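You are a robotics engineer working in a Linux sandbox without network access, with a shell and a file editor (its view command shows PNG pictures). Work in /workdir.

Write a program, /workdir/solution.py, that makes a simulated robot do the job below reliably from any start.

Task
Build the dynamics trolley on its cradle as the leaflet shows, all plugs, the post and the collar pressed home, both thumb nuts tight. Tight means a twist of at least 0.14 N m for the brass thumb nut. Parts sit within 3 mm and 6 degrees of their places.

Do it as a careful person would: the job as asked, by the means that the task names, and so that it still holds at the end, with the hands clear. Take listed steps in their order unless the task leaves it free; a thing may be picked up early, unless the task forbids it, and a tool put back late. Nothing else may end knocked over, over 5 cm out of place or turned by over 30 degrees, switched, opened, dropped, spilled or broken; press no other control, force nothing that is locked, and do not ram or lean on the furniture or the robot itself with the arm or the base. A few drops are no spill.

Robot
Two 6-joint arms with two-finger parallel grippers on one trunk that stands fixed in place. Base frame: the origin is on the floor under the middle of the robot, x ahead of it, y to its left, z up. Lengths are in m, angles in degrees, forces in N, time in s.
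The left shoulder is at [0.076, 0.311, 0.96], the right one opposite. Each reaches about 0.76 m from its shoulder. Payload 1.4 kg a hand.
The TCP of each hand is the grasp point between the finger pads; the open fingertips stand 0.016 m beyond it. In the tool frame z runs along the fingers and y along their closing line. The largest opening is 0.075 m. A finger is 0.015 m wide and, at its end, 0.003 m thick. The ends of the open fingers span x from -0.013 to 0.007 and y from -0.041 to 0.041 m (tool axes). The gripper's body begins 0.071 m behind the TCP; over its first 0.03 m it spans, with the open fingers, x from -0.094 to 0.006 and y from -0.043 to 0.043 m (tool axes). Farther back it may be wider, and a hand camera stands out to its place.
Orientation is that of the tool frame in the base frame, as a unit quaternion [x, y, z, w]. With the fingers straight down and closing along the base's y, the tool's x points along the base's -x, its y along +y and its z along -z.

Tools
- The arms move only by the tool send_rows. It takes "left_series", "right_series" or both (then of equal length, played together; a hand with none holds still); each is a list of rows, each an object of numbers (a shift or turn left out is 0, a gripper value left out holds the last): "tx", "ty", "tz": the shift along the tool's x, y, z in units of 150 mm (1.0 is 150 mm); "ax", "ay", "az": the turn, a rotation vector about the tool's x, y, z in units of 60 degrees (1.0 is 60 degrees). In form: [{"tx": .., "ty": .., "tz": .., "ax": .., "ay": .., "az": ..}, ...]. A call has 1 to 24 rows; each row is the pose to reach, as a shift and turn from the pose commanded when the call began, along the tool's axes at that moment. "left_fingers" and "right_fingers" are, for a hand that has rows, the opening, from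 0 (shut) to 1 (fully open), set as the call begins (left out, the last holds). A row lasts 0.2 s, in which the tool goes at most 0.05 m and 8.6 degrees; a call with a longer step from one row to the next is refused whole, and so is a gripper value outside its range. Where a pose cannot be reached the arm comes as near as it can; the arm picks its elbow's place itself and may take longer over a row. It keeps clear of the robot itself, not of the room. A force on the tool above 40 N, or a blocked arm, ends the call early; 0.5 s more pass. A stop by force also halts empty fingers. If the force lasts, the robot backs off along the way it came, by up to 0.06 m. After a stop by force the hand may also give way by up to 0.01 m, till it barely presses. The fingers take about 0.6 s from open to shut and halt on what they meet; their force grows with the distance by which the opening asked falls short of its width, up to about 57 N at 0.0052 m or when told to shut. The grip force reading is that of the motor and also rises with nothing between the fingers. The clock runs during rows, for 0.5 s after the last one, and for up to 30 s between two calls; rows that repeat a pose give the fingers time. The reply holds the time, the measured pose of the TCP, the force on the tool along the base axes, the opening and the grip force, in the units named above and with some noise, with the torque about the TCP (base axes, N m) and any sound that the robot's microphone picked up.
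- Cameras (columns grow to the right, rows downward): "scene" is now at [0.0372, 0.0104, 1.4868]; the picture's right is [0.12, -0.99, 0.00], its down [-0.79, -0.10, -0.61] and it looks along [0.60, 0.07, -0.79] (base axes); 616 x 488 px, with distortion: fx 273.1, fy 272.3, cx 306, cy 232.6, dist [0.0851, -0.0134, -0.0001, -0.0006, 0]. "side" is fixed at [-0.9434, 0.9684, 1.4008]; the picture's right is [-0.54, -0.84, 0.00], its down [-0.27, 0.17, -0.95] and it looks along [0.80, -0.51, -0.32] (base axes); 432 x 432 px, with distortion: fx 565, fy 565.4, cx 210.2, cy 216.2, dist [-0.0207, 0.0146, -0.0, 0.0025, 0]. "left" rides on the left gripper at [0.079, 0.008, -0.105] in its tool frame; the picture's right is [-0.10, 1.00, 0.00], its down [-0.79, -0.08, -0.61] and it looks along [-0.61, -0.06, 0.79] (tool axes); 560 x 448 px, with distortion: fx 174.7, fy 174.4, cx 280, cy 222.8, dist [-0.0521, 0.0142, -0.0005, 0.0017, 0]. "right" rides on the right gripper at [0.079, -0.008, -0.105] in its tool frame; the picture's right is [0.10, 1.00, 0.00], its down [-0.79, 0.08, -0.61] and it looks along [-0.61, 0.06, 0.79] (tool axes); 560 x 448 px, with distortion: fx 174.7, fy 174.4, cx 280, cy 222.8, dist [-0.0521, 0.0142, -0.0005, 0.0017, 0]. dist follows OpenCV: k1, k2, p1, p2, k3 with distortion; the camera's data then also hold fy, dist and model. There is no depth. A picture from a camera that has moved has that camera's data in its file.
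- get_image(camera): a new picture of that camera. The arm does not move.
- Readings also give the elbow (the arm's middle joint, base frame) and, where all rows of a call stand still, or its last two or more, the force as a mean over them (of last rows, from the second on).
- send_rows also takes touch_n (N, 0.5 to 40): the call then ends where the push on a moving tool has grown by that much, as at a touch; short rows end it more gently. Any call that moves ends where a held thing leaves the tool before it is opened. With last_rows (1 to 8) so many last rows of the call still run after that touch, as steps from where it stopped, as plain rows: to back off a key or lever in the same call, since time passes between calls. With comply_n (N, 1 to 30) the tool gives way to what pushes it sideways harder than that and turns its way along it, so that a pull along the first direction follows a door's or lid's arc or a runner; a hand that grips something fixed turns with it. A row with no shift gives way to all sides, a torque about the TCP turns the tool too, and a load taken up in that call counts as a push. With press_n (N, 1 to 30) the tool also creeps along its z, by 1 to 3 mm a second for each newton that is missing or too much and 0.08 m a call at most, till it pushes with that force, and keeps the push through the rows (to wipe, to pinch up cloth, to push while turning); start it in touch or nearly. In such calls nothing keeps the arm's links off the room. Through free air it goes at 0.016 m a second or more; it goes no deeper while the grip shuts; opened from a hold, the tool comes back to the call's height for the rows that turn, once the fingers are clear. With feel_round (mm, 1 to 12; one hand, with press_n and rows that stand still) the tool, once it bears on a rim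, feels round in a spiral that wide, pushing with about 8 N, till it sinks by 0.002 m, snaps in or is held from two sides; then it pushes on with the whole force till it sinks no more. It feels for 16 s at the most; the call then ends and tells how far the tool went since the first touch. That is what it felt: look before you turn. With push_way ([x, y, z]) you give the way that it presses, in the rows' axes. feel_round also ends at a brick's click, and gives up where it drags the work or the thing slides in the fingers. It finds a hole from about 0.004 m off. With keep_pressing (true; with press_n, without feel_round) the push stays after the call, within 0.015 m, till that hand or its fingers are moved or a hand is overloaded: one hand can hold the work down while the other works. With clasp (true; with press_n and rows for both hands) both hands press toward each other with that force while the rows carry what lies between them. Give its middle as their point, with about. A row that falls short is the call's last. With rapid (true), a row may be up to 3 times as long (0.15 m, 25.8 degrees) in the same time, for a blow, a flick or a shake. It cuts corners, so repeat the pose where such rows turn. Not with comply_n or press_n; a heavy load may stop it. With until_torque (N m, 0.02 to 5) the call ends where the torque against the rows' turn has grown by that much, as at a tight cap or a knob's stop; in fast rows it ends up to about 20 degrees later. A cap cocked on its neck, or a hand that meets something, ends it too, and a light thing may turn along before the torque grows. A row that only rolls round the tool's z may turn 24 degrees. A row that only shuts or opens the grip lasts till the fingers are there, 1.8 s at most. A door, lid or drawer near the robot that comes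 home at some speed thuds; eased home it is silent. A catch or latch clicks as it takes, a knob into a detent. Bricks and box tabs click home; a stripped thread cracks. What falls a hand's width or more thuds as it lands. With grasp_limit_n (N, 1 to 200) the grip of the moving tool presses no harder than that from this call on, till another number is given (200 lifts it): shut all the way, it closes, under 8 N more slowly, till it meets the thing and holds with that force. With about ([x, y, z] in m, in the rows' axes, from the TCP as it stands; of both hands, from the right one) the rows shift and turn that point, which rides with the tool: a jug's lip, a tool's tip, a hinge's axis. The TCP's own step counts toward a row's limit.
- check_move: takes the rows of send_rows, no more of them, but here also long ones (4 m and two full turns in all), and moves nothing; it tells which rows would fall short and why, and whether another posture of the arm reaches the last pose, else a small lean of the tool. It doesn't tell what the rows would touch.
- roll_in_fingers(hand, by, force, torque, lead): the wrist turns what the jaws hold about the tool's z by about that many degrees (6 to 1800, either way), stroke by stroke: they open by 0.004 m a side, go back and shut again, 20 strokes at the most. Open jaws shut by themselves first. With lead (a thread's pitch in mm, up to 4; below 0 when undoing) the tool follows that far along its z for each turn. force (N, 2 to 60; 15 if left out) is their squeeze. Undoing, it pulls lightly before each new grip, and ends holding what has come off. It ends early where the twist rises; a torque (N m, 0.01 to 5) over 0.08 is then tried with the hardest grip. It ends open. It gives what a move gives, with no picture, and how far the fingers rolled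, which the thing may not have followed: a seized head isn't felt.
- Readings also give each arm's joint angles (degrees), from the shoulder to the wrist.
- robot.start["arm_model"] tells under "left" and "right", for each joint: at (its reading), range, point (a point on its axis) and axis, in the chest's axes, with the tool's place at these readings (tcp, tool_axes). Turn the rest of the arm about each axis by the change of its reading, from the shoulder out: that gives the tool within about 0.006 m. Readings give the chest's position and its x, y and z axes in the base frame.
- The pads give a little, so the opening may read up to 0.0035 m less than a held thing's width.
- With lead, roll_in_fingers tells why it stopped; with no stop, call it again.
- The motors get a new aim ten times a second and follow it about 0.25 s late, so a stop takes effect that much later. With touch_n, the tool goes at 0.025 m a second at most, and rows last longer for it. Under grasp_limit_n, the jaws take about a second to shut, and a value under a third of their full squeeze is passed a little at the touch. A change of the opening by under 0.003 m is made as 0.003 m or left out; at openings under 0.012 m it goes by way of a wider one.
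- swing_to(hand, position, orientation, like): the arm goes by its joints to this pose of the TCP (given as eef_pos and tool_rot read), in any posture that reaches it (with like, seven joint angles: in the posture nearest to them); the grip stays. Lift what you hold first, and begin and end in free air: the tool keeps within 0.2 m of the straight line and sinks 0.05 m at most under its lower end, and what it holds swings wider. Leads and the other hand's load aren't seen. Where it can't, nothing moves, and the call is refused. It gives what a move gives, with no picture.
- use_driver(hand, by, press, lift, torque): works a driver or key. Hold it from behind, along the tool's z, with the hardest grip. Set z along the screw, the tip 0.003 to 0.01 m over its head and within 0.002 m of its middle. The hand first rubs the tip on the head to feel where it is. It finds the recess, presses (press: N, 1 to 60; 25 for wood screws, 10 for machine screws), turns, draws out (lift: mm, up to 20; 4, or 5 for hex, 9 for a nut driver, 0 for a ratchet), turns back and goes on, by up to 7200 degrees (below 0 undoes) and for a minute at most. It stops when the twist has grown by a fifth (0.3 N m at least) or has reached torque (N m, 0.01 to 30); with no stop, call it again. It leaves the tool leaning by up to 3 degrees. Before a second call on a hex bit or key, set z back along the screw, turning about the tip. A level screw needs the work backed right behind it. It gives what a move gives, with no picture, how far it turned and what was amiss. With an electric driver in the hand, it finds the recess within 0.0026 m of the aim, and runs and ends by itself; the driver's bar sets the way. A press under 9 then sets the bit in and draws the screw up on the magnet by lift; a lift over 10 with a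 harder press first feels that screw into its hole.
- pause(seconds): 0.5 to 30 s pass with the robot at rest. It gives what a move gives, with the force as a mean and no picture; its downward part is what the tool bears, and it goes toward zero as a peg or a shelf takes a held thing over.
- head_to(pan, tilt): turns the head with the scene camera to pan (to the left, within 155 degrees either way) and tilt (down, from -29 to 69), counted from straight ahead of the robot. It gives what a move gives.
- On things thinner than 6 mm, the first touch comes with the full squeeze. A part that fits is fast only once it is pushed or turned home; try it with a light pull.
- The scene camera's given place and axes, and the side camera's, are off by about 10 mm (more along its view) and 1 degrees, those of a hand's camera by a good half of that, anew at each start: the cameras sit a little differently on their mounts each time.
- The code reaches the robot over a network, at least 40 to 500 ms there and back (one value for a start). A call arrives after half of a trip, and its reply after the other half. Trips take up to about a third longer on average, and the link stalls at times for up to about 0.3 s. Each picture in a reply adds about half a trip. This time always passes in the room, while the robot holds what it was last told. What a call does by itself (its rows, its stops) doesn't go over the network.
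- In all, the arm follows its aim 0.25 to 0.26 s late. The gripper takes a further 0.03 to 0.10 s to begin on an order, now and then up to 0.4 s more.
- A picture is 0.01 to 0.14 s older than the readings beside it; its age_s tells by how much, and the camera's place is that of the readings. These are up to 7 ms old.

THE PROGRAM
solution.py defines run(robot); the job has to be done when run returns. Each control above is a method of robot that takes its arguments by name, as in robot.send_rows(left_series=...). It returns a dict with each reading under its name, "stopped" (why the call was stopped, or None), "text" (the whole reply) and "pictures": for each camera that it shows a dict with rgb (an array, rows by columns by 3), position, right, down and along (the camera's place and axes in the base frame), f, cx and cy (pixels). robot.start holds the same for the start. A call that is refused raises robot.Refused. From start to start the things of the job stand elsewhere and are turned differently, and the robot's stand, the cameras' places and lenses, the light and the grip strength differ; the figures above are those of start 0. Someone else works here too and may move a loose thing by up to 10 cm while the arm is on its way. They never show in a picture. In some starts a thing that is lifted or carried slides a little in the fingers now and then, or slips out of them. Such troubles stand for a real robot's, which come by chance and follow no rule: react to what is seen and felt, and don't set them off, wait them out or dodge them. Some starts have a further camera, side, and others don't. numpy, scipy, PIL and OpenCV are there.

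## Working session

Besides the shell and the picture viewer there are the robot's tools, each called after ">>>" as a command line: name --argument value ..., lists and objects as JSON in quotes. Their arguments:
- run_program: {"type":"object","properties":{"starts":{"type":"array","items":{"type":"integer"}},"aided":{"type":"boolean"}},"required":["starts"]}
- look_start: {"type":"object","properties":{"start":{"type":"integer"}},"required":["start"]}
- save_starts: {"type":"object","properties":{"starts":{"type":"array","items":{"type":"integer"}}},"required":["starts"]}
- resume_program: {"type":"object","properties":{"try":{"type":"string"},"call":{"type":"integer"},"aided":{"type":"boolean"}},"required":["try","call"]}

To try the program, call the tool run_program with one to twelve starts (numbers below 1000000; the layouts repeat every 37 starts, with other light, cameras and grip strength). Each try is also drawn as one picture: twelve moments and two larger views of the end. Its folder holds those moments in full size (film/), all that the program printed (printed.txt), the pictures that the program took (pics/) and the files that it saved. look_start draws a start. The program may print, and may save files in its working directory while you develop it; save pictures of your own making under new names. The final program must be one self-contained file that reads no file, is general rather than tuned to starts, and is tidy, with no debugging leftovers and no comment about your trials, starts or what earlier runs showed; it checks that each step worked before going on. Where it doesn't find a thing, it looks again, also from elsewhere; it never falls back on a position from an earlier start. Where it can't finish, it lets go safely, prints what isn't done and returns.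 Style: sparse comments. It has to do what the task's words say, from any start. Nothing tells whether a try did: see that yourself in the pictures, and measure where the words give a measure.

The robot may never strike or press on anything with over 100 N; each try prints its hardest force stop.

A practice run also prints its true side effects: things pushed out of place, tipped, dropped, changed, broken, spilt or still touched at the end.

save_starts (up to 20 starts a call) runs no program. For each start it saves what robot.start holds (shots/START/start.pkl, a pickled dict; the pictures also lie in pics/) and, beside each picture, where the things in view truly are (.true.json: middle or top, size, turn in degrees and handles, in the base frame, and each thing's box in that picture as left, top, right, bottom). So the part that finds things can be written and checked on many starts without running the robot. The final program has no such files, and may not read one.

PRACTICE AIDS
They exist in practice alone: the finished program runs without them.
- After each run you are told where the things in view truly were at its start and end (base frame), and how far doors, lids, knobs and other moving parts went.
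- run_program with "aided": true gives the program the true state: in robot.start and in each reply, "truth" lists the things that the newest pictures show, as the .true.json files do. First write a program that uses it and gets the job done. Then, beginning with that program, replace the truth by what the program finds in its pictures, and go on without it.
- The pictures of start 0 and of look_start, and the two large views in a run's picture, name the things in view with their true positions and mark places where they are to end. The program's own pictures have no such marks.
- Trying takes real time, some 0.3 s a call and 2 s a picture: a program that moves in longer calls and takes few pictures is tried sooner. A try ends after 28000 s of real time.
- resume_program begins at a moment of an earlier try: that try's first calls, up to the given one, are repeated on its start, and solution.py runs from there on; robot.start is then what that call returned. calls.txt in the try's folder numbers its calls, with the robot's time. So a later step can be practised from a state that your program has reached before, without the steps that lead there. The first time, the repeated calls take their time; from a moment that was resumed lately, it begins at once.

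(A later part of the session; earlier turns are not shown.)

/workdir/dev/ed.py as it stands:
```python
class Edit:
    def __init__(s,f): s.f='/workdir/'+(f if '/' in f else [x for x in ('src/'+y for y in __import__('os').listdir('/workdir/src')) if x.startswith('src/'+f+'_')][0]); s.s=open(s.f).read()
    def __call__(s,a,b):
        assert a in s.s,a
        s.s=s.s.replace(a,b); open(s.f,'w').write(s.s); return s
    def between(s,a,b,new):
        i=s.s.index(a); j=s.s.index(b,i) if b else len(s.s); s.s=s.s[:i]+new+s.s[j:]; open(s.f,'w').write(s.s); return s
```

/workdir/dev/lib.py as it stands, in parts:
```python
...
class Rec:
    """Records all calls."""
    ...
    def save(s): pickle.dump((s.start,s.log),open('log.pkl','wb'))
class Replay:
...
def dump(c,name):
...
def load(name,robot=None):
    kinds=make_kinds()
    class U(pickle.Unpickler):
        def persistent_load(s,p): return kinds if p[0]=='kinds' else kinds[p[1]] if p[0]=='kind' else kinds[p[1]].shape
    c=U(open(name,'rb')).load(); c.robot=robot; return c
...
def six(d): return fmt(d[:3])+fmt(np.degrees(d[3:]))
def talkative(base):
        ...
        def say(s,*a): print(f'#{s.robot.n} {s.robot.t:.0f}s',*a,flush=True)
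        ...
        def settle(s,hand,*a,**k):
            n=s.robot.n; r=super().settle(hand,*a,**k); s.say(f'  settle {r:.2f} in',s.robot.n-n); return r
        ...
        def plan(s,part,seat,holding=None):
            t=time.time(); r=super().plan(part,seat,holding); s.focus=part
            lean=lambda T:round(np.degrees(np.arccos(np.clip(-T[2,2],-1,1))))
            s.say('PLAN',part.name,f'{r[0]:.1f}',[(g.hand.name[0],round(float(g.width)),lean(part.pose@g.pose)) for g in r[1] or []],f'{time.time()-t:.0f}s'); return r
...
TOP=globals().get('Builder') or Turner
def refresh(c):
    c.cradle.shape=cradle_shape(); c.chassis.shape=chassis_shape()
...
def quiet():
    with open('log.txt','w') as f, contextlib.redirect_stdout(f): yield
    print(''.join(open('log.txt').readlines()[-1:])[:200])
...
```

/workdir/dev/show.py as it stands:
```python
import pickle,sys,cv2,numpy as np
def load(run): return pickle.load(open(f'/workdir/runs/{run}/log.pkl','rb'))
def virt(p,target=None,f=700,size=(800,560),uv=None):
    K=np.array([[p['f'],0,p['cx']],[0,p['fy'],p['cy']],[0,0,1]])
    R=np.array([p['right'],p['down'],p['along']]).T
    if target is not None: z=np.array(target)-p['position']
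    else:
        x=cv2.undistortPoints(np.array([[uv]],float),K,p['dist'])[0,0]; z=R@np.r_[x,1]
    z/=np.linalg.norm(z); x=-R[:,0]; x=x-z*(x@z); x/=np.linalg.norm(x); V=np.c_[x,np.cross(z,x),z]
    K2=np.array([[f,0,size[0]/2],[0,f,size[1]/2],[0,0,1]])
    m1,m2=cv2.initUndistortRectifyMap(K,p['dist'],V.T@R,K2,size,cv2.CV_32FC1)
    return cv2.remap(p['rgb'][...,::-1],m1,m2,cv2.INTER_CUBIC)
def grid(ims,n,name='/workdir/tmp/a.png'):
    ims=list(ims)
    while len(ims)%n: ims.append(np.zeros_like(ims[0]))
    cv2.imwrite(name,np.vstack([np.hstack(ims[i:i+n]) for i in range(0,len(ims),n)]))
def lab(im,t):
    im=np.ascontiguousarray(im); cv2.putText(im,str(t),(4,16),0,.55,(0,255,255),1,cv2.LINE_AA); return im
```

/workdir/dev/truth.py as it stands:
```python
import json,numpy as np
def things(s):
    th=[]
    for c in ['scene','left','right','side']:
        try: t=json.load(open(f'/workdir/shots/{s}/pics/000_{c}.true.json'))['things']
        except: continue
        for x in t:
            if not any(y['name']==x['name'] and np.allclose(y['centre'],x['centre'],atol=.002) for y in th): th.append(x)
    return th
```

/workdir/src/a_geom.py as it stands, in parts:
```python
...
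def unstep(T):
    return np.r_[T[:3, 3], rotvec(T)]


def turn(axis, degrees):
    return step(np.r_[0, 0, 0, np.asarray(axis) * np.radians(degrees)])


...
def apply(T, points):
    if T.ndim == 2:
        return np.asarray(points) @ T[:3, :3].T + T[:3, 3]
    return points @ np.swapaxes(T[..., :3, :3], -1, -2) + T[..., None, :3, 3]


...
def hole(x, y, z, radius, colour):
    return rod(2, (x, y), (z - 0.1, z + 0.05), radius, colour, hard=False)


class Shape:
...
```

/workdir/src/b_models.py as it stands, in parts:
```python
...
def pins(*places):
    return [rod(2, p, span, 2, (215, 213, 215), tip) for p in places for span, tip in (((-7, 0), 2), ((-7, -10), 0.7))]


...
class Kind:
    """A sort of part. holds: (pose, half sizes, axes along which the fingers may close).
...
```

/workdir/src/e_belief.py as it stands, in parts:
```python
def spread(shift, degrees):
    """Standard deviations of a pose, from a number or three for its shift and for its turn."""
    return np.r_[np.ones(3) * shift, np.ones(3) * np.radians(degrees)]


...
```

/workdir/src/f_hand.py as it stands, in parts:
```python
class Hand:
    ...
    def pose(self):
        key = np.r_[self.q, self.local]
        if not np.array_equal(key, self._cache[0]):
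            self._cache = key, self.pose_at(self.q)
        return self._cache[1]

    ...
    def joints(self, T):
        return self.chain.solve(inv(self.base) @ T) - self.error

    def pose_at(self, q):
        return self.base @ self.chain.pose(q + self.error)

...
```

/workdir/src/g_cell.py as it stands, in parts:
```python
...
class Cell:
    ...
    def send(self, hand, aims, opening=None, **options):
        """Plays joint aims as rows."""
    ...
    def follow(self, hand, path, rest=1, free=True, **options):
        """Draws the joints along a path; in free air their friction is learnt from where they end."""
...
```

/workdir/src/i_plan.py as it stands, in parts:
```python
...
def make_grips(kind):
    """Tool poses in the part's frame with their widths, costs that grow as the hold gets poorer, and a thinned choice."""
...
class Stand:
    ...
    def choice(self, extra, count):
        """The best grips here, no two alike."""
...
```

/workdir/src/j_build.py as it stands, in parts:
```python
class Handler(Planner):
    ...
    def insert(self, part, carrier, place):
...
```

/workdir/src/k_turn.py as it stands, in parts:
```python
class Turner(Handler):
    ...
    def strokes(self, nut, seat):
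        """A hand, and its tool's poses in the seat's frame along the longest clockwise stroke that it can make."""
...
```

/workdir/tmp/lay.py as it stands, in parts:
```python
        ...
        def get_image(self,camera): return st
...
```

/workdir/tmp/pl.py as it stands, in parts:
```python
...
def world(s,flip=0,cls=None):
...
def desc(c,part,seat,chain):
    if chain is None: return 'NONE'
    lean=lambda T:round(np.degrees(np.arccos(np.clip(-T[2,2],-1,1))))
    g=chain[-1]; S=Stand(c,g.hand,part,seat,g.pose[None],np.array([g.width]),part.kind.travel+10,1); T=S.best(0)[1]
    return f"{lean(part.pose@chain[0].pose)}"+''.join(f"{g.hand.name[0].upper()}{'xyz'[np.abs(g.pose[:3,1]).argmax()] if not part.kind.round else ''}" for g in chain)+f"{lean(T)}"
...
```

```bash
cd /workdir && cat > solution.py <<'E'
import sys; sys.path.insert(0,'/workdir/dev')
from lib import *
Dev=talkative(TOP)
def run(robot):
    r=Rec(robot,472); c=load('/workdir/runs/018_start7/s472.pkl',r); refresh(c)
    def tr():
        r.get_image(camera='scene')
        t=[x for x in r.truth if 'nut' in x['name'] and x['centre'][2]>.8]
        return [(x['centre'],x['yaw'],x['tilt']) for x in t]
    with quiet():
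        try:
            name,_,place=STEPS[8]; car=c.chassis
            nut=[p for p in c.parts if p.name=='nut' and p.seated][0]
            h,tools=c.strokes(nut,car.pose@place)
            def poses(z): return at(z=z)@car.pose@place@tools
            z=c.z; lim=[8]*30; tight=0
            for k in range(22):
                P=poses(z); F=[8,8,12,16,24,36,57][tight]
                c.settle(h,P[0],apply(P[0],(0,0,12)),spread(1.3,2),3)
                rep=c.send(h,[h.q+h.bias],0,grasp_limit_n=F)
                dz=15/360*np.arange(len(P))
                path=list(h.joints(np.array([at(z=-d-0.7)@T for d,T in zip(dz,P)])))
                c.say('closed',F,h.opening,rep['left_grasp_force'])
                for part in ([path[1:]] if not tight else [path[1:2],path[2:3],path[3:5],path[5:]]):
                    c.follow(h,part,free=False); rep=r.log[-1][3]
                    c.say('   turned',rep[h.name+'_ft_torque'],rep[h.name+'_ft_force'],six(unstep(inv(h.pose_at(part[-1]))@h.pose)),h.opening,rep['left_grasp_force'])
                z=max(z-dz[-1],0); nut.local=at(z=z)@place
                c.send(h,[h.q+h.bias],32)
                c.follow(h,list(h.joints(poses(z)[::-1]))[1:])
                c.say('z',f'{z:.2f}',tr())
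                c.z=z; dump(c,f's{r.n}.pkl')
                if tight or abs(rep[h.name+'_ft_torque'][2]-0.06)>0.06: tight+=1
                if tight==7: break
        except Exception: traceback.print_exc(file=sys.stdout); dump(c,f'x{r.n}.pkl')
    r.save()
E
```

```text
(no output)
```

>>> resume_program --try "018_start7" --call 472 --aided true

```text
start 7: the program ran to its end; ended at 812 s after 0 calls; force stops 0; side effects: none; picture: runs/019_start7/film.png
truly, at the start (base frame, m): wheel set middle [0.323, 0.441, 0.785], turned -90.0 degrees; wheel set middle [0.323, 0.363, 0.785], turned -90.0 degrees; ballast block middle [0.433, 0.425, 0.772], turned -90.0 degrees; trolley deck middle [0.498, 0.365, 0.779], turned -90.0 degrees; brass mass middle [0.359, -0.187, 0.776], turned 177.0 degrees; brass mass middle [0.355, -0.267, 0.776], turned 177.0 degrees; red mass middle [0.351, -0.347, 0.777], turned 177.0 degrees; timing card middle [0.49, -0.274, 0.789], turned -93.0 degrees; axle keeper middle [0.249, 0.23, 0.749], turned 123.0 degrees; brass thumb nut middle [0.284, -0.179, 0.769], turned 177.0 degrees; axle keeper middle [0.345, 0.223, 0.749], turned -169.0 degrees; brass thumb nut middle [0.281, -0.244, 0.769], turned 177.0 degrees; mass post middle [0.276, -0.348, 0.778], turned 177.0 degrees; grip collar middle [0.278, -0.298, 0.769], turned 177.0 degrees; card clip middle [0.429, -0.186, 0.773], turned -93.0 degrees; red buffer middle [0.421, -0.345, 0.766], turned -93.0 degrees
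truly, at the end (base frame, m): wheel set middle [0.439, -0.038, 0.786], turned 90.0 degrees; wheel set middle [0.439, 0.137, 0.786], turned 90.0 degrees; ballast block middle [0.438, 0.05, 0.789], turned -90.0 degrees; trolley deck middle [0.438, 0.049, 0.812], turned -90.0 degrees; brass mass middle [0.359, -0.187, 0.776], turned 177.0 degrees; brass mass middle [0.355, -0.267, 0.776], turned 177.0 degrees; red mass middle [0.351, -0.347, 0.777], turned 177.0 degrees; timing card middle [0.49, -0.274, 0.789], turned -93.0 degrees; brass thumb nut middle [0.439, 0.101, 0.822], turned -81.0 degrees; axle keeper middle [0.439, 0.137, 0.792], turned -90.0 degrees; brass thumb nut middle [0.281, -0.244, 0.769], turned 177.0 degrees; mass post middle [0.276, -0.348, 0.778], turned 177.0 degrees; grip collar middle [0.278, -0.298, 0.769], turned 177.0 degrees; card clip middle [0.429, -0.186, 0.773], turned -93.0 degrees; red buffer middle [0.438, -0.08, 0.795], turned -90.0 degrees; tow hitch middle [0.439, 0.179, 0.795], turned -90.0 degrees
TypeError: cannot unpack non-iterable NoneType object
```

```bash
cd /workdir && cat runs/019_start7/log.txt | cut -c1-200
```

```text
Traceback (most recent call last):
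  File "solution.py", line 14, in run
    h,tools=c.strokes(nut,car.pose@place)
            ~~~~~~~~~^^^^^^^^^^^^^^^^^^^^
  File "/workdir/src/k_turn.py", line 8, in strokes
    poses, widths, costs, _ = nut.kind.grips
    ^^^^^^^^^^^^^^^^^^^^^^^
TypeError: cannot unpack non-iterable NoneType object
```

```bash
cd /workdir && cat > tmp/e.py <<'E'
from ed import Edit
b=Edit('b')
b("""        self.grips = None
""","""
    @functools.cached_property
    def grips(self):
        return make_grips(self)
""")
Edit('i')("""        kind.grips = kind.grips or make_grips(kind)
""","")
E
PYTHONPATH=dev python3 tmp/e.py
```

```text
(no output)
```

>>> resume_program --try "018_start7" --call 472 --aided true

```text
start 7: the program ran to its end; ended at 967 s after 62 calls; force stops 0; side effects: tr nut0 is still touched; picture: runs/020_start7/film.png
truly, at the start (base frame, m): wheel set middle [0.323, 0.441, 0.785], turned -90.0 degrees; wheel set middle [0.323, 0.363, 0.785], turned -90.0 degrees; ballast block middle [0.433, 0.425, 0.772], turned -90.0 degrees; trolley deck middle [0.498, 0.365, 0.779], turned -90.0 degrees; brass mass middle [0.359, -0.187, 0.776], turned 177.0 degrees; brass mass middle [0.355, -0.267, 0.776], turned 177.0 degrees; red mass middle [0.351, -0.347, 0.777], turned 177.0 degrees; timing card middle [0.49, -0.274, 0.789], turned -93.0 degrees; axle keeper middle [0.249, 0.23, 0.749], turned 123.0 degrees; brass thumb nut middle [0.284, -0.179, 0.769], turned 177.0 degrees; axle keeper middle [0.345, 0.223, 0.749], turned -169.0 degrees; brass thumb nut middle [0.281, -0.244, 0.769], turned 177.0 degrees; mass post middle [0.276, -0.348, 0.778], turned 177.0 degrees; grip collar middle [0.278, -0.298, 0.769], turned 177.0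 degrees; card clip middle [0.429, -0.186, 0.773], turned -93.0 degrees; red buffer middle [0.421, -0.345, 0.766], turned -93.0 degrees
truly, at the end (base frame, m): wheel set middle [0.438, -0.038, 0.786], turned 90.0 degrees; wheel set middle [0.439, 0.138, 0.786], turned 90.0 degrees; trolley deck middle [0.438, 0.05, 0.812], turned -91.0 degrees; brass mass middle [0.359, -0.187, 0.776], turned 177.0 degrees; brass mass middle [0.355, -0.267, 0.776], turned 177.0 degrees; red mass middle [0.351, -0.347, 0.777], turned 177.0 degrees; timing card middle [0.49, -0.274, 0.789], turned -93.0 degrees; brass thumb nut middle [0.438, 0.101, 0.818], turned -158.0 degrees; axle keeper middle [0.439, 0.137, 0.792], turned -90.0 degrees; brass thumb nut middle [0.281, -0.244, 0.769], turned 177.0 degrees; mass post middle [0.276, -0.348, 0.778], turned 177.0 degrees; grip collar middle [0.278, -0.298, 0.769], turned 177.0 degrees; card clip middle [0.429, -0.186, 0.773], turned -93.0 degrees; red buffer middle [0.437, -0.08, 0.795], turned -90.0 degrees; tow hitch middle [0.439, 0.179, 0.795], turned -90.0 degrees; trolley chassis middle [0.438, 0.049, 0.8], turned -90.0 degrees
lib.Trouble: the left arm stopped: stopped in row 19 (left hand): the held thing left the tool; the commanded pose is now the measured one
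```

```bash
cd /workdir && cat runs/020_start7/log.txt | cut -c1-200
```

```text
#473 815s   settle 0.27 in 1
#474 817s closed 8 20.2 5.9
#475 822s    turned [-0.04, -0.08, 0.06] [5.1, -2.1, -1.2] [1.0 1.8 1.2][-0.1 -0.4 -1.0] 20.2 5.5
#478 827s z 3.55 [([0.439, 0.101, 0.822], 144.0, 0)]
#479 829s   settle 0.50 in 1
#480 830s closed 8 22.3 0.6
#481 835s    turned [-0.05, -0.1, 0.05] [4.7, -2.9, -1.3] [2.0 2.1 0.9][-0.2 0.1 -0.9] 20.2 5.4
#484 841s z 3.17 [([0.439, 0.101, 0.821], 9.0, 0)]
#484 841s   settle 0.76 in 0
#485 843s closed 8 22.3 0.6
#486 848s    turned [-0.03, -0.09, 0.08] [4.4, -3.2, -0.3] [1.9 1.9 1.1][-0.3 -0.2 -1.1] 20.2 5.3
#489 854s z 2.80 [([0.439, 0.101, 0.821], -126.0, 0)]
#489 854s   settle 0.44 in 0
#490 856s closed 8 20.0 12.3
#491 860s    turned [-0.05, -0.06, 0.08] [5.0, -1.6, -0.1] [1.4 1.9 0.9][-0.4 -0.5 -1.0] 20.0 12.4
#494 867s z 2.42 [([0.439, 0.101, 0.821], 99.0, 0)]
#495 868s   settle 0.47 in 1
#496 870s closed 8 20.2 6.4
#497 875s    turned [0.0, -0.07, 0.07] [4.1, -2.3, -0.1] [0.5 1.9 0.6][-0.5 -0.5 -0.9] 20.2 6.2
#500 880s z 2.05 [([0.439, 0.101, 0.82], -36.0, 0)]
#501 882s   settle 0.31 in 1
#502 884s closed 8 20.2 5.2
#503 888s    turned [-0.02, -0.09, 0.04] [4.4, -2.1, -0.3] [0.9 1.8 1.2][-0.1 -0.4 -1.1] 20.2 5.2
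#506 894s z 1.67 [([0.439, 0.101, 0.82], -171.0, 0)]
#506 894s   settle 0.20 in 0
#507 896s closed 8 20.299999999999997 5.4
#508 901s    turned [-0.03, -0.04, 0.08] [4.0, -2.3, -1.3] [1.2 2.1 1.6][-0.4 -0.5 -0.9] 20.2 5.4
#511 907s z 1.30 [([0.439, 0.101, 0.819], 54.0, 0)]
#511 907s   settle 0.84 in 0
#512 909s closed 8 20.299999999999997 5.0
#513 914s    turned [-0.04, -0.05, 0.06] [5.5, -3.4, -1.1] [0.5 1.8 1.7][-0.7 -0.8 -0.9] 20.2 5.5
#516 920s z 0.92 [([0.439, 0.101, 0.819], -81.0, 0)]
#516 920s   settle 0.57 in 0
#517 922s closed 8 20.2 5.6
#518 926s    turned [-0.04, -0.04, 0.05] [4.9, -2.1, -1.0] [1.2 1.7 1.7][-0.5 -0.5 -1.1] 20.2 5.4
#521 933s z 0.55 [([0.439, 0.101, 0.819], 145.0, 0)]
#521 933s   settle 0.76 in 0
#522 934s closed 8 23.2 0.3
#523 939s    turned [-0.01, -0.05, 0.05] [3.3, -1.4, -0.7] [1.2 1.8 1.2][-0.6 -0.6 -1.0] 20.2 6.5
#526 945s z 0.17 [([0.439, 0.101, 0.818], 9.0, 0)]
#526 945s   settle 0.58 in 0
#527 947s closed 8 20.2 15.3
#528 952s    turned [-0.08, -0.04, 0.04] [5.7, -2.1, -1.5] [1.2 1.8 0.7][-0.4 -0.5 -1.2] 20.2 7.0
#531 958s z 0.00 [([0.439, 0.101, 0.818], -125.0, 0)]
#532 960s   settle 0.57 in 1
#533 961s closed 8 20.2 5.4
#534 966s    TEXT stopped in row 19 (left hand): the held thing left the tool; the commanded pose is now the measured one [0.6 1.1 -0.2]
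Traceback (most recent call last):
  File "solution.py", line 25, in run
    c.follow(h,part,free=False); rep=r.log[-1][3]
    ~~~~~~~~^^^^^^^^^^^^^^^^^^^
  File "/workdir/src/g_cell.py", line 128, in follow
    self.send(hand, aims + aims[-1:] * rest, **options)
    ~~~~~~~~~^^^^^^^^^^^^^^^^^^^^^^^^^^^^^^^^^^^^^^^^^^
  File "/workdir/src/g_cell.py", line 121, in send
    raise Trouble(f'the {hand.name} arm stopped: {reply["stopped"]}')
lib.Trouble: the left arm stopped: stopped in row 19 (left hand): the held thing left the tool; the commanded pose is now the measured one
```

```bash
cd /workdir && cat > solution.py <<'E'
import sys; sys.path.insert(0,'/workdir/dev')
from lib import *
Dev=talkative(TOP)
def run(robot):
    r=Rec(robot,531); c=load('/workdir/runs/020_start7/s531.pkl',r); refresh(c)
    def tr():
        r.get_image(camera='scene')
        t=[x for x in r.truth if 'nut' in x['name'] and x['centre'][2]>.8]
        return [(x['yaw'],x['tilt']) for x in t]
    with quiet():
        try:
            name,_,place=STEPS[8]; car=c.chassis
            nut=[p for p in c.parts if p.name=='nut' and p.seated][0]
            h,tools=c.strokes(nut,car.pose@place); S=car.pose@place
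            def P(a,z=0): return at(z=z)@S@turn(EZ,-a)@tools[0]
            for F,angles in ((8,(10,20,24,27,30,33,36,39,45,55)),(14,(2,4,6,9,12,18,25)),(24,(2,4,6,9,12,18,25)),(40,(3,6,9,12,18,25,35)),(200,(3,6,9,12,18,25,35,50,70))):
                c.settle(h,P(0),apply(P(0),(0,0,12)),spread(1.3,2),3)
                rep=c.send(h,[h.q+h.bias]*4,0,grasp_limit_n=F)
                c.say('closed',F,h.opening,rep['left_grasp_force'],rep['left_ft_torque'])
                last=0
                for a in angles:
                    path=list(h.joints(np.array([P(x,-0.7) for x in np.linspace(last,a,int((a-last)/3)+2)[1:]]))); last=a
                    try: c.follow(h,path,free=False)
                    except Trouble as e: c.say(e)
                    rep=r.log[-1][3]
                    c.say('   turned',a,rep[h.name+'_ft_torque'],rep[h.name+'_ft_force'],six(unstep(inv(h.pose_at(path[-1]))@h.pose)),f'{h.opening:.1f}',rep['left_grasp_force'],tr())
                c.send(h,[h.q+h.bias],32)
                c.follow(h,list(h.joints(np.array([P(x) for x in np.linspace(last,0,5)[1:]]))))
                c.say(tr()); dump(c,f's{r.n}.pkl')
        except Exception: traceback.print_exc(file=sys.stdout); dump(c,f'x{r.n}.pkl')
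    r.save()
E
```

```text
(no output)
```

>>> resume_program --try "020_start7" --call 531 --aided true

```text
start 7: the program ran to its end; ended at 1077 s after 104 calls; force stops 0; side effects: tr deck is still touched; picture: runs/021_start7/film.png
truly, at the start (base frame, m): wheel set middle [0.323, 0.441, 0.785], turned -90.0 degrees; wheel set middle [0.323, 0.363, 0.785], turned -90.0 degrees; ballast block middle [0.433, 0.425, 0.772], turned -90.0 degrees; trolley deck middle [0.498, 0.365, 0.779], turned -90.0 degrees; brass mass middle [0.359, -0.187, 0.776], turned 177.0 degrees; brass mass middle [0.355, -0.267, 0.776], turned 177.0 degrees; red mass middle [0.351, -0.347, 0.777], turned 177.0 degrees; timing card middle [0.49, -0.274, 0.789], turned -93.0 degrees; axle keeper middle [0.249, 0.23, 0.749], turned 123.0 degrees; brass thumb nut middle [0.284, -0.179, 0.769], turned 177.0 degrees; axle keeper middle [0.345, 0.223, 0.749], turned -169.0 degrees; brass thumb nut middle [0.281, -0.244, 0.769], turned 177.0 degrees; mass post middle [0.276, -0.348, 0.778], turned 177.0 degrees; grip collar middle [0.278, -0.298, 0.769], turned 177.0 degrees; card clip middle [0.429, -0.186, 0.773], turned -93.0 degrees; red buffer middle [0.421, -0.345, 0.766], turned -93.0 degrees
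truly, at the end (base frame, m): wheel set middle [0.438, -0.038, 0.786], turned 89.0 degrees; wheel set middle [0.439, 0.138, 0.786], turned 90.0 degrees; trolley deck middle [0.438, 0.051, 0.812], turned -91.0 degrees; brass mass middle [0.359, -0.187, 0.776], turned 177.0 degrees; brass mass middle [0.355, -0.267, 0.776], turned 177.0 degrees; red mass middle [0.351, -0.347, 0.777], turned 177.0 degrees; timing card middle [0.49, -0.274, 0.789], turned -93.0 degrees; brass thumb nut middle [0.439, 0.102, 0.818], turned 119.0 degrees; axle keeper middle [0.439, 0.138, 0.792], turned -91.0 degrees; brass thumb nut middle [0.281, -0.244, 0.769], turned 177.0 degrees; mass post middle [0.276, -0.348, 0.778], turned 177.0 degrees; grip collar middle [0.278, -0.298, 0.769], turned 177.0 degrees; card clip middle [0.429, -0.186, 0.773], turned -93.0 degrees; red buffer middle [0.437, -0.08, 0.795], turned -91.0 degrees; tow hitch middle [0.439, 0.179, 0.795], turned -91.0 degrees; trolley chassis middle [0.438, 0.05, 0.8], turned -91.0 degrees
#635 1077s [(119.0, 0)]
```

```bash
cd /workdir && cat runs/021_start7/log.txt | cut -c1-200
```

```text
#532 962s   settle 0.22 in 1
#533 964s closed 8 20.2 6.0 [0.04, 0.02, -0.04]
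#535 965s    turned 10 [0.02, -0.03, 0.09] [-6.8, 3.0, 0.4] [2.9 1.4 -1.3][0.0 0.8 -0.7] 20.2 5.1 [(-136.0, 0)]
#537 968s    turned 20 [-0.04, 0.04, 0.18] [-5.1, 1.9, 0.9] [2.6 2.0 -1.8][-0.2 1.0 -1.1] 20.3 6.5 [(-144.0, 0)]
#539 970s    turned 24 [0.0, 0.04, 0.15] [-5.4, 2.6, 1.1] [2.5 1.8 -1.9][-0.2 0.8 -1.1] 20.4 7.5 [(-146.0, 0)]
#541 972s    turned 27 [-0.06, 0.02, 0.18] [-6.4, 3.4, 0.2] [2.4 1.6 -2.1][-0.1 0.7 -1.0] 20.7 8.5 [(-146.0, 0)]
#543 973s    turned 30 [-0.03, 0.05, 0.12] [-4.9, 1.8, 0.8] [2.3 1.6 -2.0][-0.0 0.6 -1.0] 20.9 9.3 [(-147.0, 0)]
#545 975s    turned 33 [-0.04, -0.04, 0.18] [-7.1, 3.7, 0.9] [2.1 1.4 -2.2][-0.0 0.5 -1.2] 20.9 10.1 [(-149.0, 0)]
#547 977s    turned 36 [0.04, 0.0, 0.15] [-4.1, 2.1, 2.1] [2.0 1.4 -2.2][0.1 0.6 -0.9] 20.9 9.9 [(-151.0, 0)]
#549 979s    turned 39 [-0.02, -0.02, 0.18] [-4.2, 1.2, 1.2] [1.9 1.3 -2.3][0.1 0.4 -1.2] 21.0 10.0 [(-152.0, 0)]
#551 981s    turned 45 [0.01, 0.09, 0.12] [-5.8, 2.7, 2.0] [1.9 1.1 -2.4][0.0 0.5 -1.2] 21.1 11.1 [(-156.0, 0)]
#553 984s    turned 55 [-0.01, -0.09, 0.12] [-5.0, 2.3, 2.0] [0.7 0.7 -2.7][0.1 0.4 -0.6] 21.6 6.6 [(-158.0, 0)]
#556 989s [(-158.0, 0)]
#557 990s   settle 0.67 in 1
#558 992s closed 14 21.1 14.5 [0.06, 0.0, 0.0]
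#560 993s    turned 2 [-0.05, -0.12, 0.19] [-8.1, 2.9, -0.3] [2.1 2.2 -1.1][-0.4 0.5 -0.7] 21.1 15.0 [(-159.0, 0)]
#562 995s    turned 4 [0.03, -0.06, 0.17] [-4.5, 1.9, 1.7] [2.1 1.8 -1.0][-0.5 0.7 -0.7] 21.1 14.9 [(-160.0, 0)]
#564 997s    turned 6 [0.06, 0.01, 0.19] [-5.7, 1.5, 1.8] [2.0 1.8 -1.0][-0.4 0.5 -1.2] 21.1 14.9 [(-161.0, 0)]
#566 999s    turned 9 [-0.01, -0.04, 0.14] [-4.4, 2.1, 1.7] [2.2 1.8 -1.3][-0.5 0.8 -1.0] 21.1 15.3 [(-162.0, 0)]
#568 1001s    turned 12 [-0.02, -0.03, 0.16] [-6.9, 2.2, 0.8] [2.1 2.0 -1.3][-0.3 0.8 -1.1] 21.1 15.0 [(-162.0, 0)]
#570 1003s    turned 18 [-0.03, 0.02, 0.11] [-5.1, 3.2, 0.7] [1.4 2.2 -1.7][-0.2 0.5 -1.0] 21.1 15.2 [(-162.0, 0)]
#572 1005s    turned 25 [-0.02, 0.0, 0.11] [-5.4, 1.9, -0.8] [0.7 2.1 -1.9][0.1 0.3 -1.0] 20.9 13.5 [(-162.0, 0)]
#575 1009s [(-162.0, 0)]
#576 1010s   settle 0.30 in 1
#577 1012s closed 24 20.7 20.4 [0.04, 0.03, 0.0]
#579 1013s    turned 2 [0.13, -0.14, 0.19] [-6.8, 2.9, 0.8] [2.4 1.6 -0.8][-0.5 0.4 -0.9] 20.7 21.2 [(-164.0, 0)]
#581 1015s    turned 4 [0.19, -0.06, 0.19] [-6.6, 1.8, 1.3] [2.7 1.3 -0.8][-0.2 0.4 -1.1] 20.7 21.3 [(-165.0, 0)]
#583 1016s    turned 6 [-0.03, -0.13, 0.16] [-7.4, 2.1, 0.5] [2.9 1.8 -0.9][-0.4 0.6 -1.0] 20.7 20.8 [(-167.0, 0)]
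#585 1018s    turned 9 [-0.03, -0.14, 0.21] [-8.0, 2.1, 1.2] [2.8 1.8 -1.3][-0.5 0.8 -1.1] 20.7 21.5 [(-170.0, 0)]
#587 1020s    turned 12 [0.0, -0.14, 0.21] [-7.1, 3.2, 0.2] [3.0 2.0 -1.3][-0.5 0.9 -1.2] 20.7 21.9 [(-173.0, 0)]
#589 1023s    turned 18 [0.0, -0.11, 0.23] [-7.6, 1.5, 0.9] [3.1 2.2 -1.5][-0.4 0.8 -1.4] 20.7 20.7 [(-179.0, 0)]
#591 1025s    turned 25 [-0.03, -0.12, 0.26] [-7.2, 3.1, 0.1] [3.1 1.9 -2.1][-0.4 1.0 -1.8] 20.9 22.7 [(178.0, 0)]
#594 1028s [(178.0, 0)]
#594 1028s   settle 0.29 in 0
#595 1031s closed 40 20.400000000000002 34.9 [0.03, 0.08, -0.04]
#597 1032s    turned 3 [-0.03, -0.06, 0.05] [-4.9, 2.2, 1.4] [2.0 1.5 -1.1][-0.4 0.5 -0.3] 20.2 32.7 [(178.0, 0)]
#599 1034s    turned 6 [-0.05, -0.04, 0.02] [-6.5, 2.7, -0.4] [1.4 2.1 -1.0][-0.3 0.3 -0.2] 19.9 31.7 [(178.0, 0)]
#601 1036s    turned 9 [0.0, 0.02, 0.12] [-6.0, 1.7, 0.0] [1.4 2.0 -1.2][-0.3 0.4 -0.8] 19.7 35.0 [(178.0, 0)]
#603 1038s    turned 12 [0.02, 0.0, 0.23] [-6.7, 2.0, 0.6] [1.4 2.1 -1.3][-0.4 0.5 -1.5] 19.7 34.6 [(177.0, 0)]
#605 1040s    turned 18 [-0.08, -0.15, 0.3] [-7.8, 2.7, 0.1] [1.6 2.1 -1.7][-0.3 0.5 -2.0] 19.6 34.8 [(172.0, 0)]
#607 1042s    turned 25 [-0.19, -0.23, 0.31] [-6.9, 3.2, 0.8] [1.7 1.9 -1.9][-0.3 0.6 -2.0] 19.7 35.0 [(166.0, 0)]
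#609 1044s    turned 35 [0.06, -0.12, 0.31] [-6.6, 3.0, 0.2] [2.3 1.9 -2.2][-0.2 0.7 -2.3] 19.7 34.6 [(157.0, 0)]
#612 1049s [(156.0, 0)]
#613 1050s   settle 0.24 in 1
#614 1052s closed 200 20.400000000000002 58.8 [0.09, 0.0, 0.03]
#616 1053s    turned 3 [-0.13, -0.29, 0.51] [-7.7, 3.7, 0.1] [2.3 1.7 -1.0][-0.7 0.3 -2.6] 20.4 59.4 [(156.0, 0)]
#618 1055s    turned 6 [0.13, -0.17, 0.28] [-7.1, 1.4, 0.4] [2.6 1.7 -1.1][-0.6 0.9 -1.9] 20.4 58.6 [(153.0, 0)]
#620 1057s    turned 9 [0.07, -0.07, 0.31] [-3.7, 1.3, 0.9] [2.5 2.1 -1.2][-0.5 0.8 -2.1] 20.4 58.8 [(150.0, 0)]
#622 1059s    turned 12 [-0.23, -0.23, 0.35] [-7.0, 3.2, 1.5] [2.7 2.0 -1.6][-0.5 0.7 -2.1] 20.4 58.5 [(147.0, 0)]
#624 1061s    turned 18 [0.11, -0.08, 0.32] [-6.7, 3.0, 0.1] [3.3 2.0 -1.6][-0.5 0.8 -2.4] 20.4 59.3 [(141.0, 0)]
#626 1063s    turned 25 [0.1, -0.15, 0.36] [-7.8, 2.3, 0.4] [3.6 2.1 -2.0][-0.4 0.9 -2.5] 20.4 59.0 [(134.0, 0)]
#628 1066s    turned 35 [0.05, -0.17, 0.38] [-8.0, 2.6, 0.3] [4.1 1.6 -2.2][-0.4 1.1 -2.8] 20.4 59.3 [(124.0, 0)]
#630 1068s    turned 50 [0.0, -0.01, 0.46] [-7.5, 3.5, 1.0] [3.1 1.0 -2.5][0.0 0.7 -3.1] 20.7 58.8 [(119.0, 0)]
#632 1071s    turned 70 [0.05, 0.07, 0.17] [3.6, -2.4, -0.9] [0.2 0.5 -2.3][-0.1 -0.2 -1.5] 19.3 59.1 [(119.0, 0)]
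#635 1077s [(119.0, 0)]
```

```bash
cd /workdir; for d in runs/013_start0 runs/013_start6 runs/016_start2 runs/016_start7 runs/018_start7 runs/020_start7 runs/021_start7; do echo $d; ls -l --time-style=+%T $d | awk '{print $6,$7}' | sort | tr '\n' ';' | cut -c1-600; echo; done
```

```text
runs/013_start0
 ;00:00:00 calls.txt;00:00:00 film.png;16:09:49 solution.py;16:10:15 printed.txt;16:10:15 surveyed.pkl;16:10:20 close00.pkl;16:10:22 close01.pkl;16:10:26 close10.pkl;16:10:29 close11.pkl;16:10:29 log.pkl;16:10:29 pics;16:10:34 film;

runs/013_start6
 ;00:00:00 calls.txt;00:00:00 film.png;16:09:50 solution.py;16:10:15 printed.txt;16:10:15 surveyed.pkl;16:10:19 close00.pkl;16:10:22 close01.pkl;16:10:22 log.pkl;16:10:22 pics;16:10:27 film;

runs/016_start2
 ;00:00:00 calls.txt;00:00:00 film.png;17:21:37 solution.py;17:22:00 s16.pkl;17:24:49 ov;17:24:49 pics;17:25:07 log.pkl;17:25:07 log.txt;17:25:07 printed.txt;17:25:07 x124.pkl;17:25:25 film;

runs/016_start7
 ;00:00:00 calls.txt;00:00:00 film.png;17:21:38 solution.py;17:22:01 s16.pkl;17:23:00 s55.pkl;17:23:57 s92.pkl;17:25:10 s145.pkl;17:26:53 s210.pkl;17:29:02 s276.pkl;17:30:25 s315.pkl;17:32:10 s360.pkl;17:33:26 ov;17:33:26 pics;17:33:30 log.pkl;17:33:30 log.txt;17:33:30 printed.txt;17:33:30 s397.pkl;17:33:51 film;

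runs/018_start7
 ;00:00:00 calls.txt;00:00:00 film.png;17:55:53 solution.py;17:57:25 s435.pkl;17:57:32 ov;17:57:53 s449.pkl;17:58:11 s455.pkl;17:58:27 s461.pkl;17:58:44 s467.pkl;17:59:00 log.pkl;17:59:00 log.txt;17:59:00 pics;17:59:00 printed.txt;17:59:00 s472.pkl;17:59:20 film;

runs/020_start7
 ;00:00:00 calls.txt;00:00:00 film.png;18:45:49 solution.py;18:46:08 s478.pkl;18:46:23 s484.pkl;18:46:37 s489.pkl;18:46:55 s494.pkl;18:47:12 s500.pkl;18:47:31 s506.pkl;18:47:51 s511.pkl;18:48:12 s516.pkl;18:48:34 s521.pkl;18:48:57 s526.pkl;18:49:20 pics;18:49:20 s531.pkl;18:49:33 log.pkl;18:49:33 log.txt;18:49:33 printed.txt;18:49:33 x534.pkl;18:50:05 film;

runs/021_start7
 ;00:00:00 calls.txt;00:00:00 film.png;18:50:39 solution.py;18:54:28 s556.pkl;18:55:18 s575.pkl;18:56:15 s594.pkl;18:57:05 s612.pkl;18:58:18 log.pkl;18:58:18 log.txt;18:58:18 pics;18:58:18 printed.txt;18:58:18 s635.pkl;18:58:49 film;
```

```bash
cd /workdir && cp -r src tmp/src_ctx5 && cat > tmp/e.py <<'E'
from ed import Edit
b=Edit('b')
b.between('class Kind:','ON_ITS_WHEELS =','''class Kind:
    """A sort of part. holds: (pose, half sizes, axes along which the fingers may close).

    turns: how many turns about z leave it unchanged. shows: the least score that it has in a picture.
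    """

    def __init__(self, solids, holds, turns, pressed=False, squeeze=200, flips=False, shows=0.25):
        self.shape = Shape(*solids)
        self.holds, self.pressed, self.squeeze = holds, pressed, squeeze
        self.round, self.flips, self.shows = turns > 2, flips, shows
        self.same = np.array([turn(EZ, 360 * k / turns) @ turn(EX, 180 * f) for f in range(1 + flips) for k in range(turns)])
        self.colour = solids[0].colour

    @functools.cached_property
    def grips(self):
        return make_grips(self)


def disc(radius, height, bore, colour, shade, pressed=False):
    solids = [rod(2, (0, 0), (0, height), radius, colour), hole(0, 0, height, bore, shade)]
    return Kind(solids, [(at(z=height / 2), (0, radius, height / 2), 'y')], 24, pressed)


def make_kinds():
    plug = pins((0, -9), (0, 9))
    block = [(at(0, y, 8.8), (8.7, 7.7, 8.8), 'x') for y in (-8, 8)] + [(at(z=8.8), (8.7, 15.7, 8.8), 'xy')]
    wheels = [rod(2, (0, 0), (-36.5, 36.5), 2.4, (135, 130, 128))]
    for s in BOTH:
        wheels += [rod(2, (0, 0), (s * 36.5, s * 43.8), 23, BLACK), rod(2, (0, 0), (s * 36.4, s * 43.9), 19.8, (190, 183, 172)),
                   rod(2, (0, 0), (s * 31, s * 36.5), 5, (180, 173, 162), drawn=False)]
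    deck = [box(105, 27, (0, 6.2), ALLOY), rod(2, (0, 0), (6.2, 13.8), 12.8, BLACK), hole(0, 0, 13.8, 4, (12, 12, 12)),
            box((-100, -80), 20, (6.2, 11), GREEN)]
    for s in BOTH:
        deck += [hole(s * 52, 0, 6.2, 3.3, (60, 55, 52)), hole(-90, s * 9, 11, 2.5, (18, 50, 25))]
    boss = [(turn(EZ, yaw) @ at(z=10), (12.8, 0, 3.8), 'x') for yaw in range(-60, 61, 15)]
    ring = rod(2, (-14, 0), (7.9, 10.1), 8, None)
    return {
        'wheel set': Kind(wheels, [(at(z=16.5), (0, 2.4, 8), 'y'), (at(z=40.1), (0, 23, 3.6), 'y'),
                                   (at(15, 0, 40.1), (7, 10, 3.7), 'z')], 24, flips=True),
        'ballast': Kind([box(30, 15, (0, 20), IRON)], [(at(z=10), (30, 15, 10), 'xy')], 2),
        'keeper': Kind([box(19.8, 8.6, (0, 14), YELLOW)] + pins((-12.5, 0), (12.5, 0)),
                       [(at(z=7), (19.8, 8.6, 7), 'xyz'), (at(11, 0, 7), (8.8, 8.6, 7), 'y')], 2, True),
        'tow eye': Kind([box(8.7, 15.7, (0, 17.6), WHITE), ring] + plug, block, 1, True),
        'buffer': Kind([box(8.7, 15.7, (0, 17.6), RED), rod(0, (0, 9), (8.7, 18), 3.8, STEEL),
                        rod(0, (0, 9), (18, 27.3), 7.8, BLACK)] + plug, block, 1, True),
        'deck': Kind(deck, [(at(z=3.1), (15, 27, 3.1), 'y'), *boss], 1),
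        'nut': Kind([rod(2, (0, 0), (4, 14), 10.8, BRASS), rod(2, (0, 0), (0, 4), 7, BRASS), hole(0, 0, 14, 3.2, (45, 30, 10))],
                    [(at(z=9), (0, 10.5, 5), 'y')], 24),
        'post': Kind([rod(2, (0, 0), (0, 46), 5.6, (128, 124, 122)), rod(2, (0, 0), (-13, 0), 3.8, STEEL)],
                     [(at(z=30), (0, 5.6, 15), 'y')], 24, True, shows=-1),
        'brass mass': disc(24, 7, 6.5, BRASS, (110, 85, 55)),
        'red mass': disc(24, 11, 6.5, RED, (80, 25, 20)),
        'clip': Kind([box(9.6, 13.8, (0, 15.4), GREEN), box(14.8, 7, (12, 31.8), GREEN)] + plug,
                     [(at(z=23), (14.8, 7, 8.8), 'xy'), (at(z=7.5), (9.6, 13.8, 7.5), 'xy')], 2, True),
        'collar': disc(12, 14, 6.4, (52, 51, 54), (20, 18, 17), True),
        'card': Kind([box(45, 1, (0, 25.8), BLACK)] + [box((s * 20.2, s * 45), 1, (25.8, 55), BLACK) for s in BOTH],
                     [(at(32.6, 0, 42), (12.4, 1, 13), 'y'), (at(z=19), (18, 1, 6.8), 'y')], 2),
    }


''')
b.between("# The leaflet's steps",None,'''# The leaflet's steps: the part, what carries it, its place there, and its way from the first touch to that place.
STEPS = [
    ('wheel set', 'chassis', at(88, 0, 46.2) @ ON_ITS_WHEELS, 8), ('wheel set', 'chassis', at(-88, 0, 46.2) @ ON_ITS_WHEELS, 8),
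    ('ballast', 'chassis', at(0, 0, 38.8), 8),
    ('keeper', 'chassis', at(88, 0, 49.2), 10), ('keeper', 'chassis', at(-88, 0, 49.2), 10),
    ('tow eye', 'chassis', at(-120, 0, 50.7), 10), ('buffer', 'chassis', at(120, 0, 50.7), 10),
    ('deck', 'chassis', at(0, 0, 65), 17.7),
    ('nut', 'chassis', at(-52, 0, 77), 5.8), ('nut', 'chassis', at(52, 0, 77), 5.8),
    ('post', 'deck', at(0, 0, 13.8), 13),
    ('brass mass', 'deck', at(0, 0, 13.8), 46), ('brass mass', 'deck', at(0, 0, 20.8), 39), ('red mass', 'deck', at(0, 0, 27.8), 32),
    ('clip', 'deck', at(-90, 0, 11), 10), ('collar', 'deck', at(0, 0, 38.8), 21),
    ('card', 'clip', at(0, 0, 15.4), 16.4),
]
''')
i=Edit('i')
i('''    def plan(self, part, seat, holding=None):
        """Returns a cost and the grips in turn; holding is the grip in which the part already is."""
        kind = part.kind
        poses, widths, costs, plain = kind.grips
''','''    def plan(self, part, holding=None, whim=0.0):
        """Returns a cost and the grips in turn. holding is the grip in which the part already is; whim varies the choice."""
        kind, seat = part.kind, part.carrier.pose @ part.place
        poses, widths, costs, plain = kind.grips
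        costs = costs + whim * self.belief.random.random(len(costs))
''')
i('kind.travel + 10','part.travel + 10')
E
PYTHONPATH=dev python3 tmp/e.py; cat tmp/pl.py
```

```text
import sys; sys.path.insert(0,'/workdir/dev')
from lib import *
LAY=pickle.load(open('/workdir/tmp/layouts.pkl','rb'))
st=pickle.load(open('/workdir/shots/0/start.pkl','rb'))
KINDS=make_kinds()
def world(s,flip=0,cls=None):
    class R: start=st
    c=(cls or Planner)(R()); L=LAY[s]
    C=L['C'].copy()
    if s in (8,12,13,14,15,21,25,34,36): C[:2,3]=min(3,round(((L['L'][0,3]+L['R'][0,3])/2+45-438)/50))*50+438, round((L['R'][1,3]+312)/50)*50
    for b,T in zip([c.cradle]+c.boards,(C,L['L'],L['R'])): b.local=at(z=-TABLE)@T
    for p in c.parts: p.kind=KINDS[p.name]
    ks=[p for p in c.parts if p.name=='keeper']
    for k in L['keepers']:
        if k['centre'][2]<.755:
            p=ks.pop(); p.parent=c.table; p.local=at(k['centre'][0]*1000,k['centre'][1]*1000,8.6)@turn(EZ,k['yaw']+180*flip)@turn(EX,90)@at(z=-2)
    for h in c.hands: h.q=h.home
    return c
def desc(c,part,seat,chain):
    if chain is None: return 'NONE'
    lean=lambda T:round(np.degrees(np.arccos(np.clip(-T[2,2],-1,1))))
    g=chain[-1]; S=Stand(c,g.hand,part,seat,g.pose[None],np.array([g.width]),part.kind.travel+10,1); T=S.best(0)[1]
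    return f"{lean(part.pose@chain[0].pose)}"+''.join(f"{g.hand.name[0].upper()}{'xyz'[np.abs(g.pose[:3,1]).argmax()] if not part.kind.round else ''}" for g in chain)+f"{lean(T)}"
if __name__=='__main__':
  for s in map(int,sys.argv[2:]):
    c=world(s,int(sys.argv[1])); out=[]; t=time.time()
    for name,carrier,place in STEPS:
        car=[b for b in c.things if b.name==carrier][0]; seat=car.pose@place
        part=[p for p in c.parts if p.name==name and not p.seated][0]
        t1=time.time(); cost,chain=c.plan(part,seat); out.append(f"{name[:4]}{'_' if part.parent is c.table else ''}:{desc(c,part,seat,chain)}/{cost:.0f}"+(f'({time.time()-t1:.0f}s)' if time.time()-t1>8 else ''))
        part.parent,part.local,part.seated=car,place,True
    print(s,c.cradle.pose[:2,3].round(-1).astype(int),' '.join(out),round(time.time()-t),flush=True)
```

```bash
cd /workdir && cat > tmp/e.py <<'E'
from ed import Edit
p=Edit('tmp/pl.py')
p('part.kind.travel','part.travel')
p.between("if __name__",None,'''def assign(c,k):
    name,carrier,place,travel=STEPS[k]
    part=[p for p in c.parts if p.name==name and not p.seated][0]
    part.carrier,part.place,part.travel=[b for b in c.things if b.name==carrier][0],place,travel
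    return part
def seat_it(p): p.parent,p.local,p.seated=p.carrier,p.place,True
if __name__=='__main__':
  only=list(map(int,sys.argv[2].split(','))) if sys.argv[2]!='all' else range(17)
  for s in map(int,sys.argv[3:]):
    c=world(s,int(sys.argv[1])); out=[]; t=time.time()
    for k in range(17):
        part=assign(c,k)
        if k in only:
            t1=time.time(); cost,chain=c.plan(part); out.append(f"{part.name[:4]}{'_' if part.parent is c.table else ''}:{desc(c,part,part.carrier.pose@part.place,chain)}/{cost:.0f}"+(f'({time.time()-t1:.0f}s)' if time.time()-t1>8 else ''))
        seat_it(part)
    print(s,c.cradle.pose[:2,3].round(-1).astype(int),' '.join(out),round(time.time()-t),flush=True)
''')
E
PYTHONPATH=dev python3 tmp/e.py; (python3 tmp/pl.py 0 16 $(seq 0 18) > tmp/o1 & python3 tmp/pl.py 0 16 $(seq 19 36) > tmp/o2; wait); cat tmp/o1 tmp/o2 | sort -k2 | paste - - 
```

```text
13 [ 490 -100] card:20Ry20/2 0	5 [ 540 -100] card:NONE/inf 1
26 [440   0] card:20Ry20/2 0	22 [440  50] card:30Ry30/2 0
7 [440  50] card:30Ry30/2 0	1 [440 -50] card:20Ry20/1 0
24 [440 -50] card:20Ry20/1 0	27 [440 -50] card:20Ry20/1 0
4 [440 -50] card:20Ry20/1 0	23 [440 100] card:40Ry40/3 0
36 [490   0] card:40Ry40/4 0	19 [490   0] card:40Ry40/4 2
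25 [490  50] card:40Ry40/5 0	8 [490  50] card:40Ry40/5 0
12 [490  50] card:40Ry40/6 1	10 [490  50] card:50Ry50/4 0
18 [490 -50] card:30Ry30/2 0	28 [490 -50] card:40Ry40/3 0
3 [490 100] card:20RyLy40/7 1	20 [540  50] card:NONE/inf 0
6 [540  50] card:NONE/inf 0	32 [540 -50] card:20Ry20/3 0
29 [540 -50] card:NONE/inf 0	0 [540 100] card:30RyLy40/7 3
17 [540 100] card:NONE/inf 0	31 [540 100] card:NONE/inf 0
34 [540 100] card:NONE/inf 0	16 [590   0] card:NONE/inf 0
35 [590   0] card:NONE/inf 0	9 [590   0] card:NONE/inf 0
11 [590  50] card:NONE/inf 0	14 [590  50] card:NONE/inf 0
2 [590  50] card:NONE/inf 0	15 [590 -50] card:NONE/inf 0
21 [590 -50] card:NONE/inf 0	33 [590 -50] card:NONE/inf 0
30 [590 100] card:NONE/inf 0	
```

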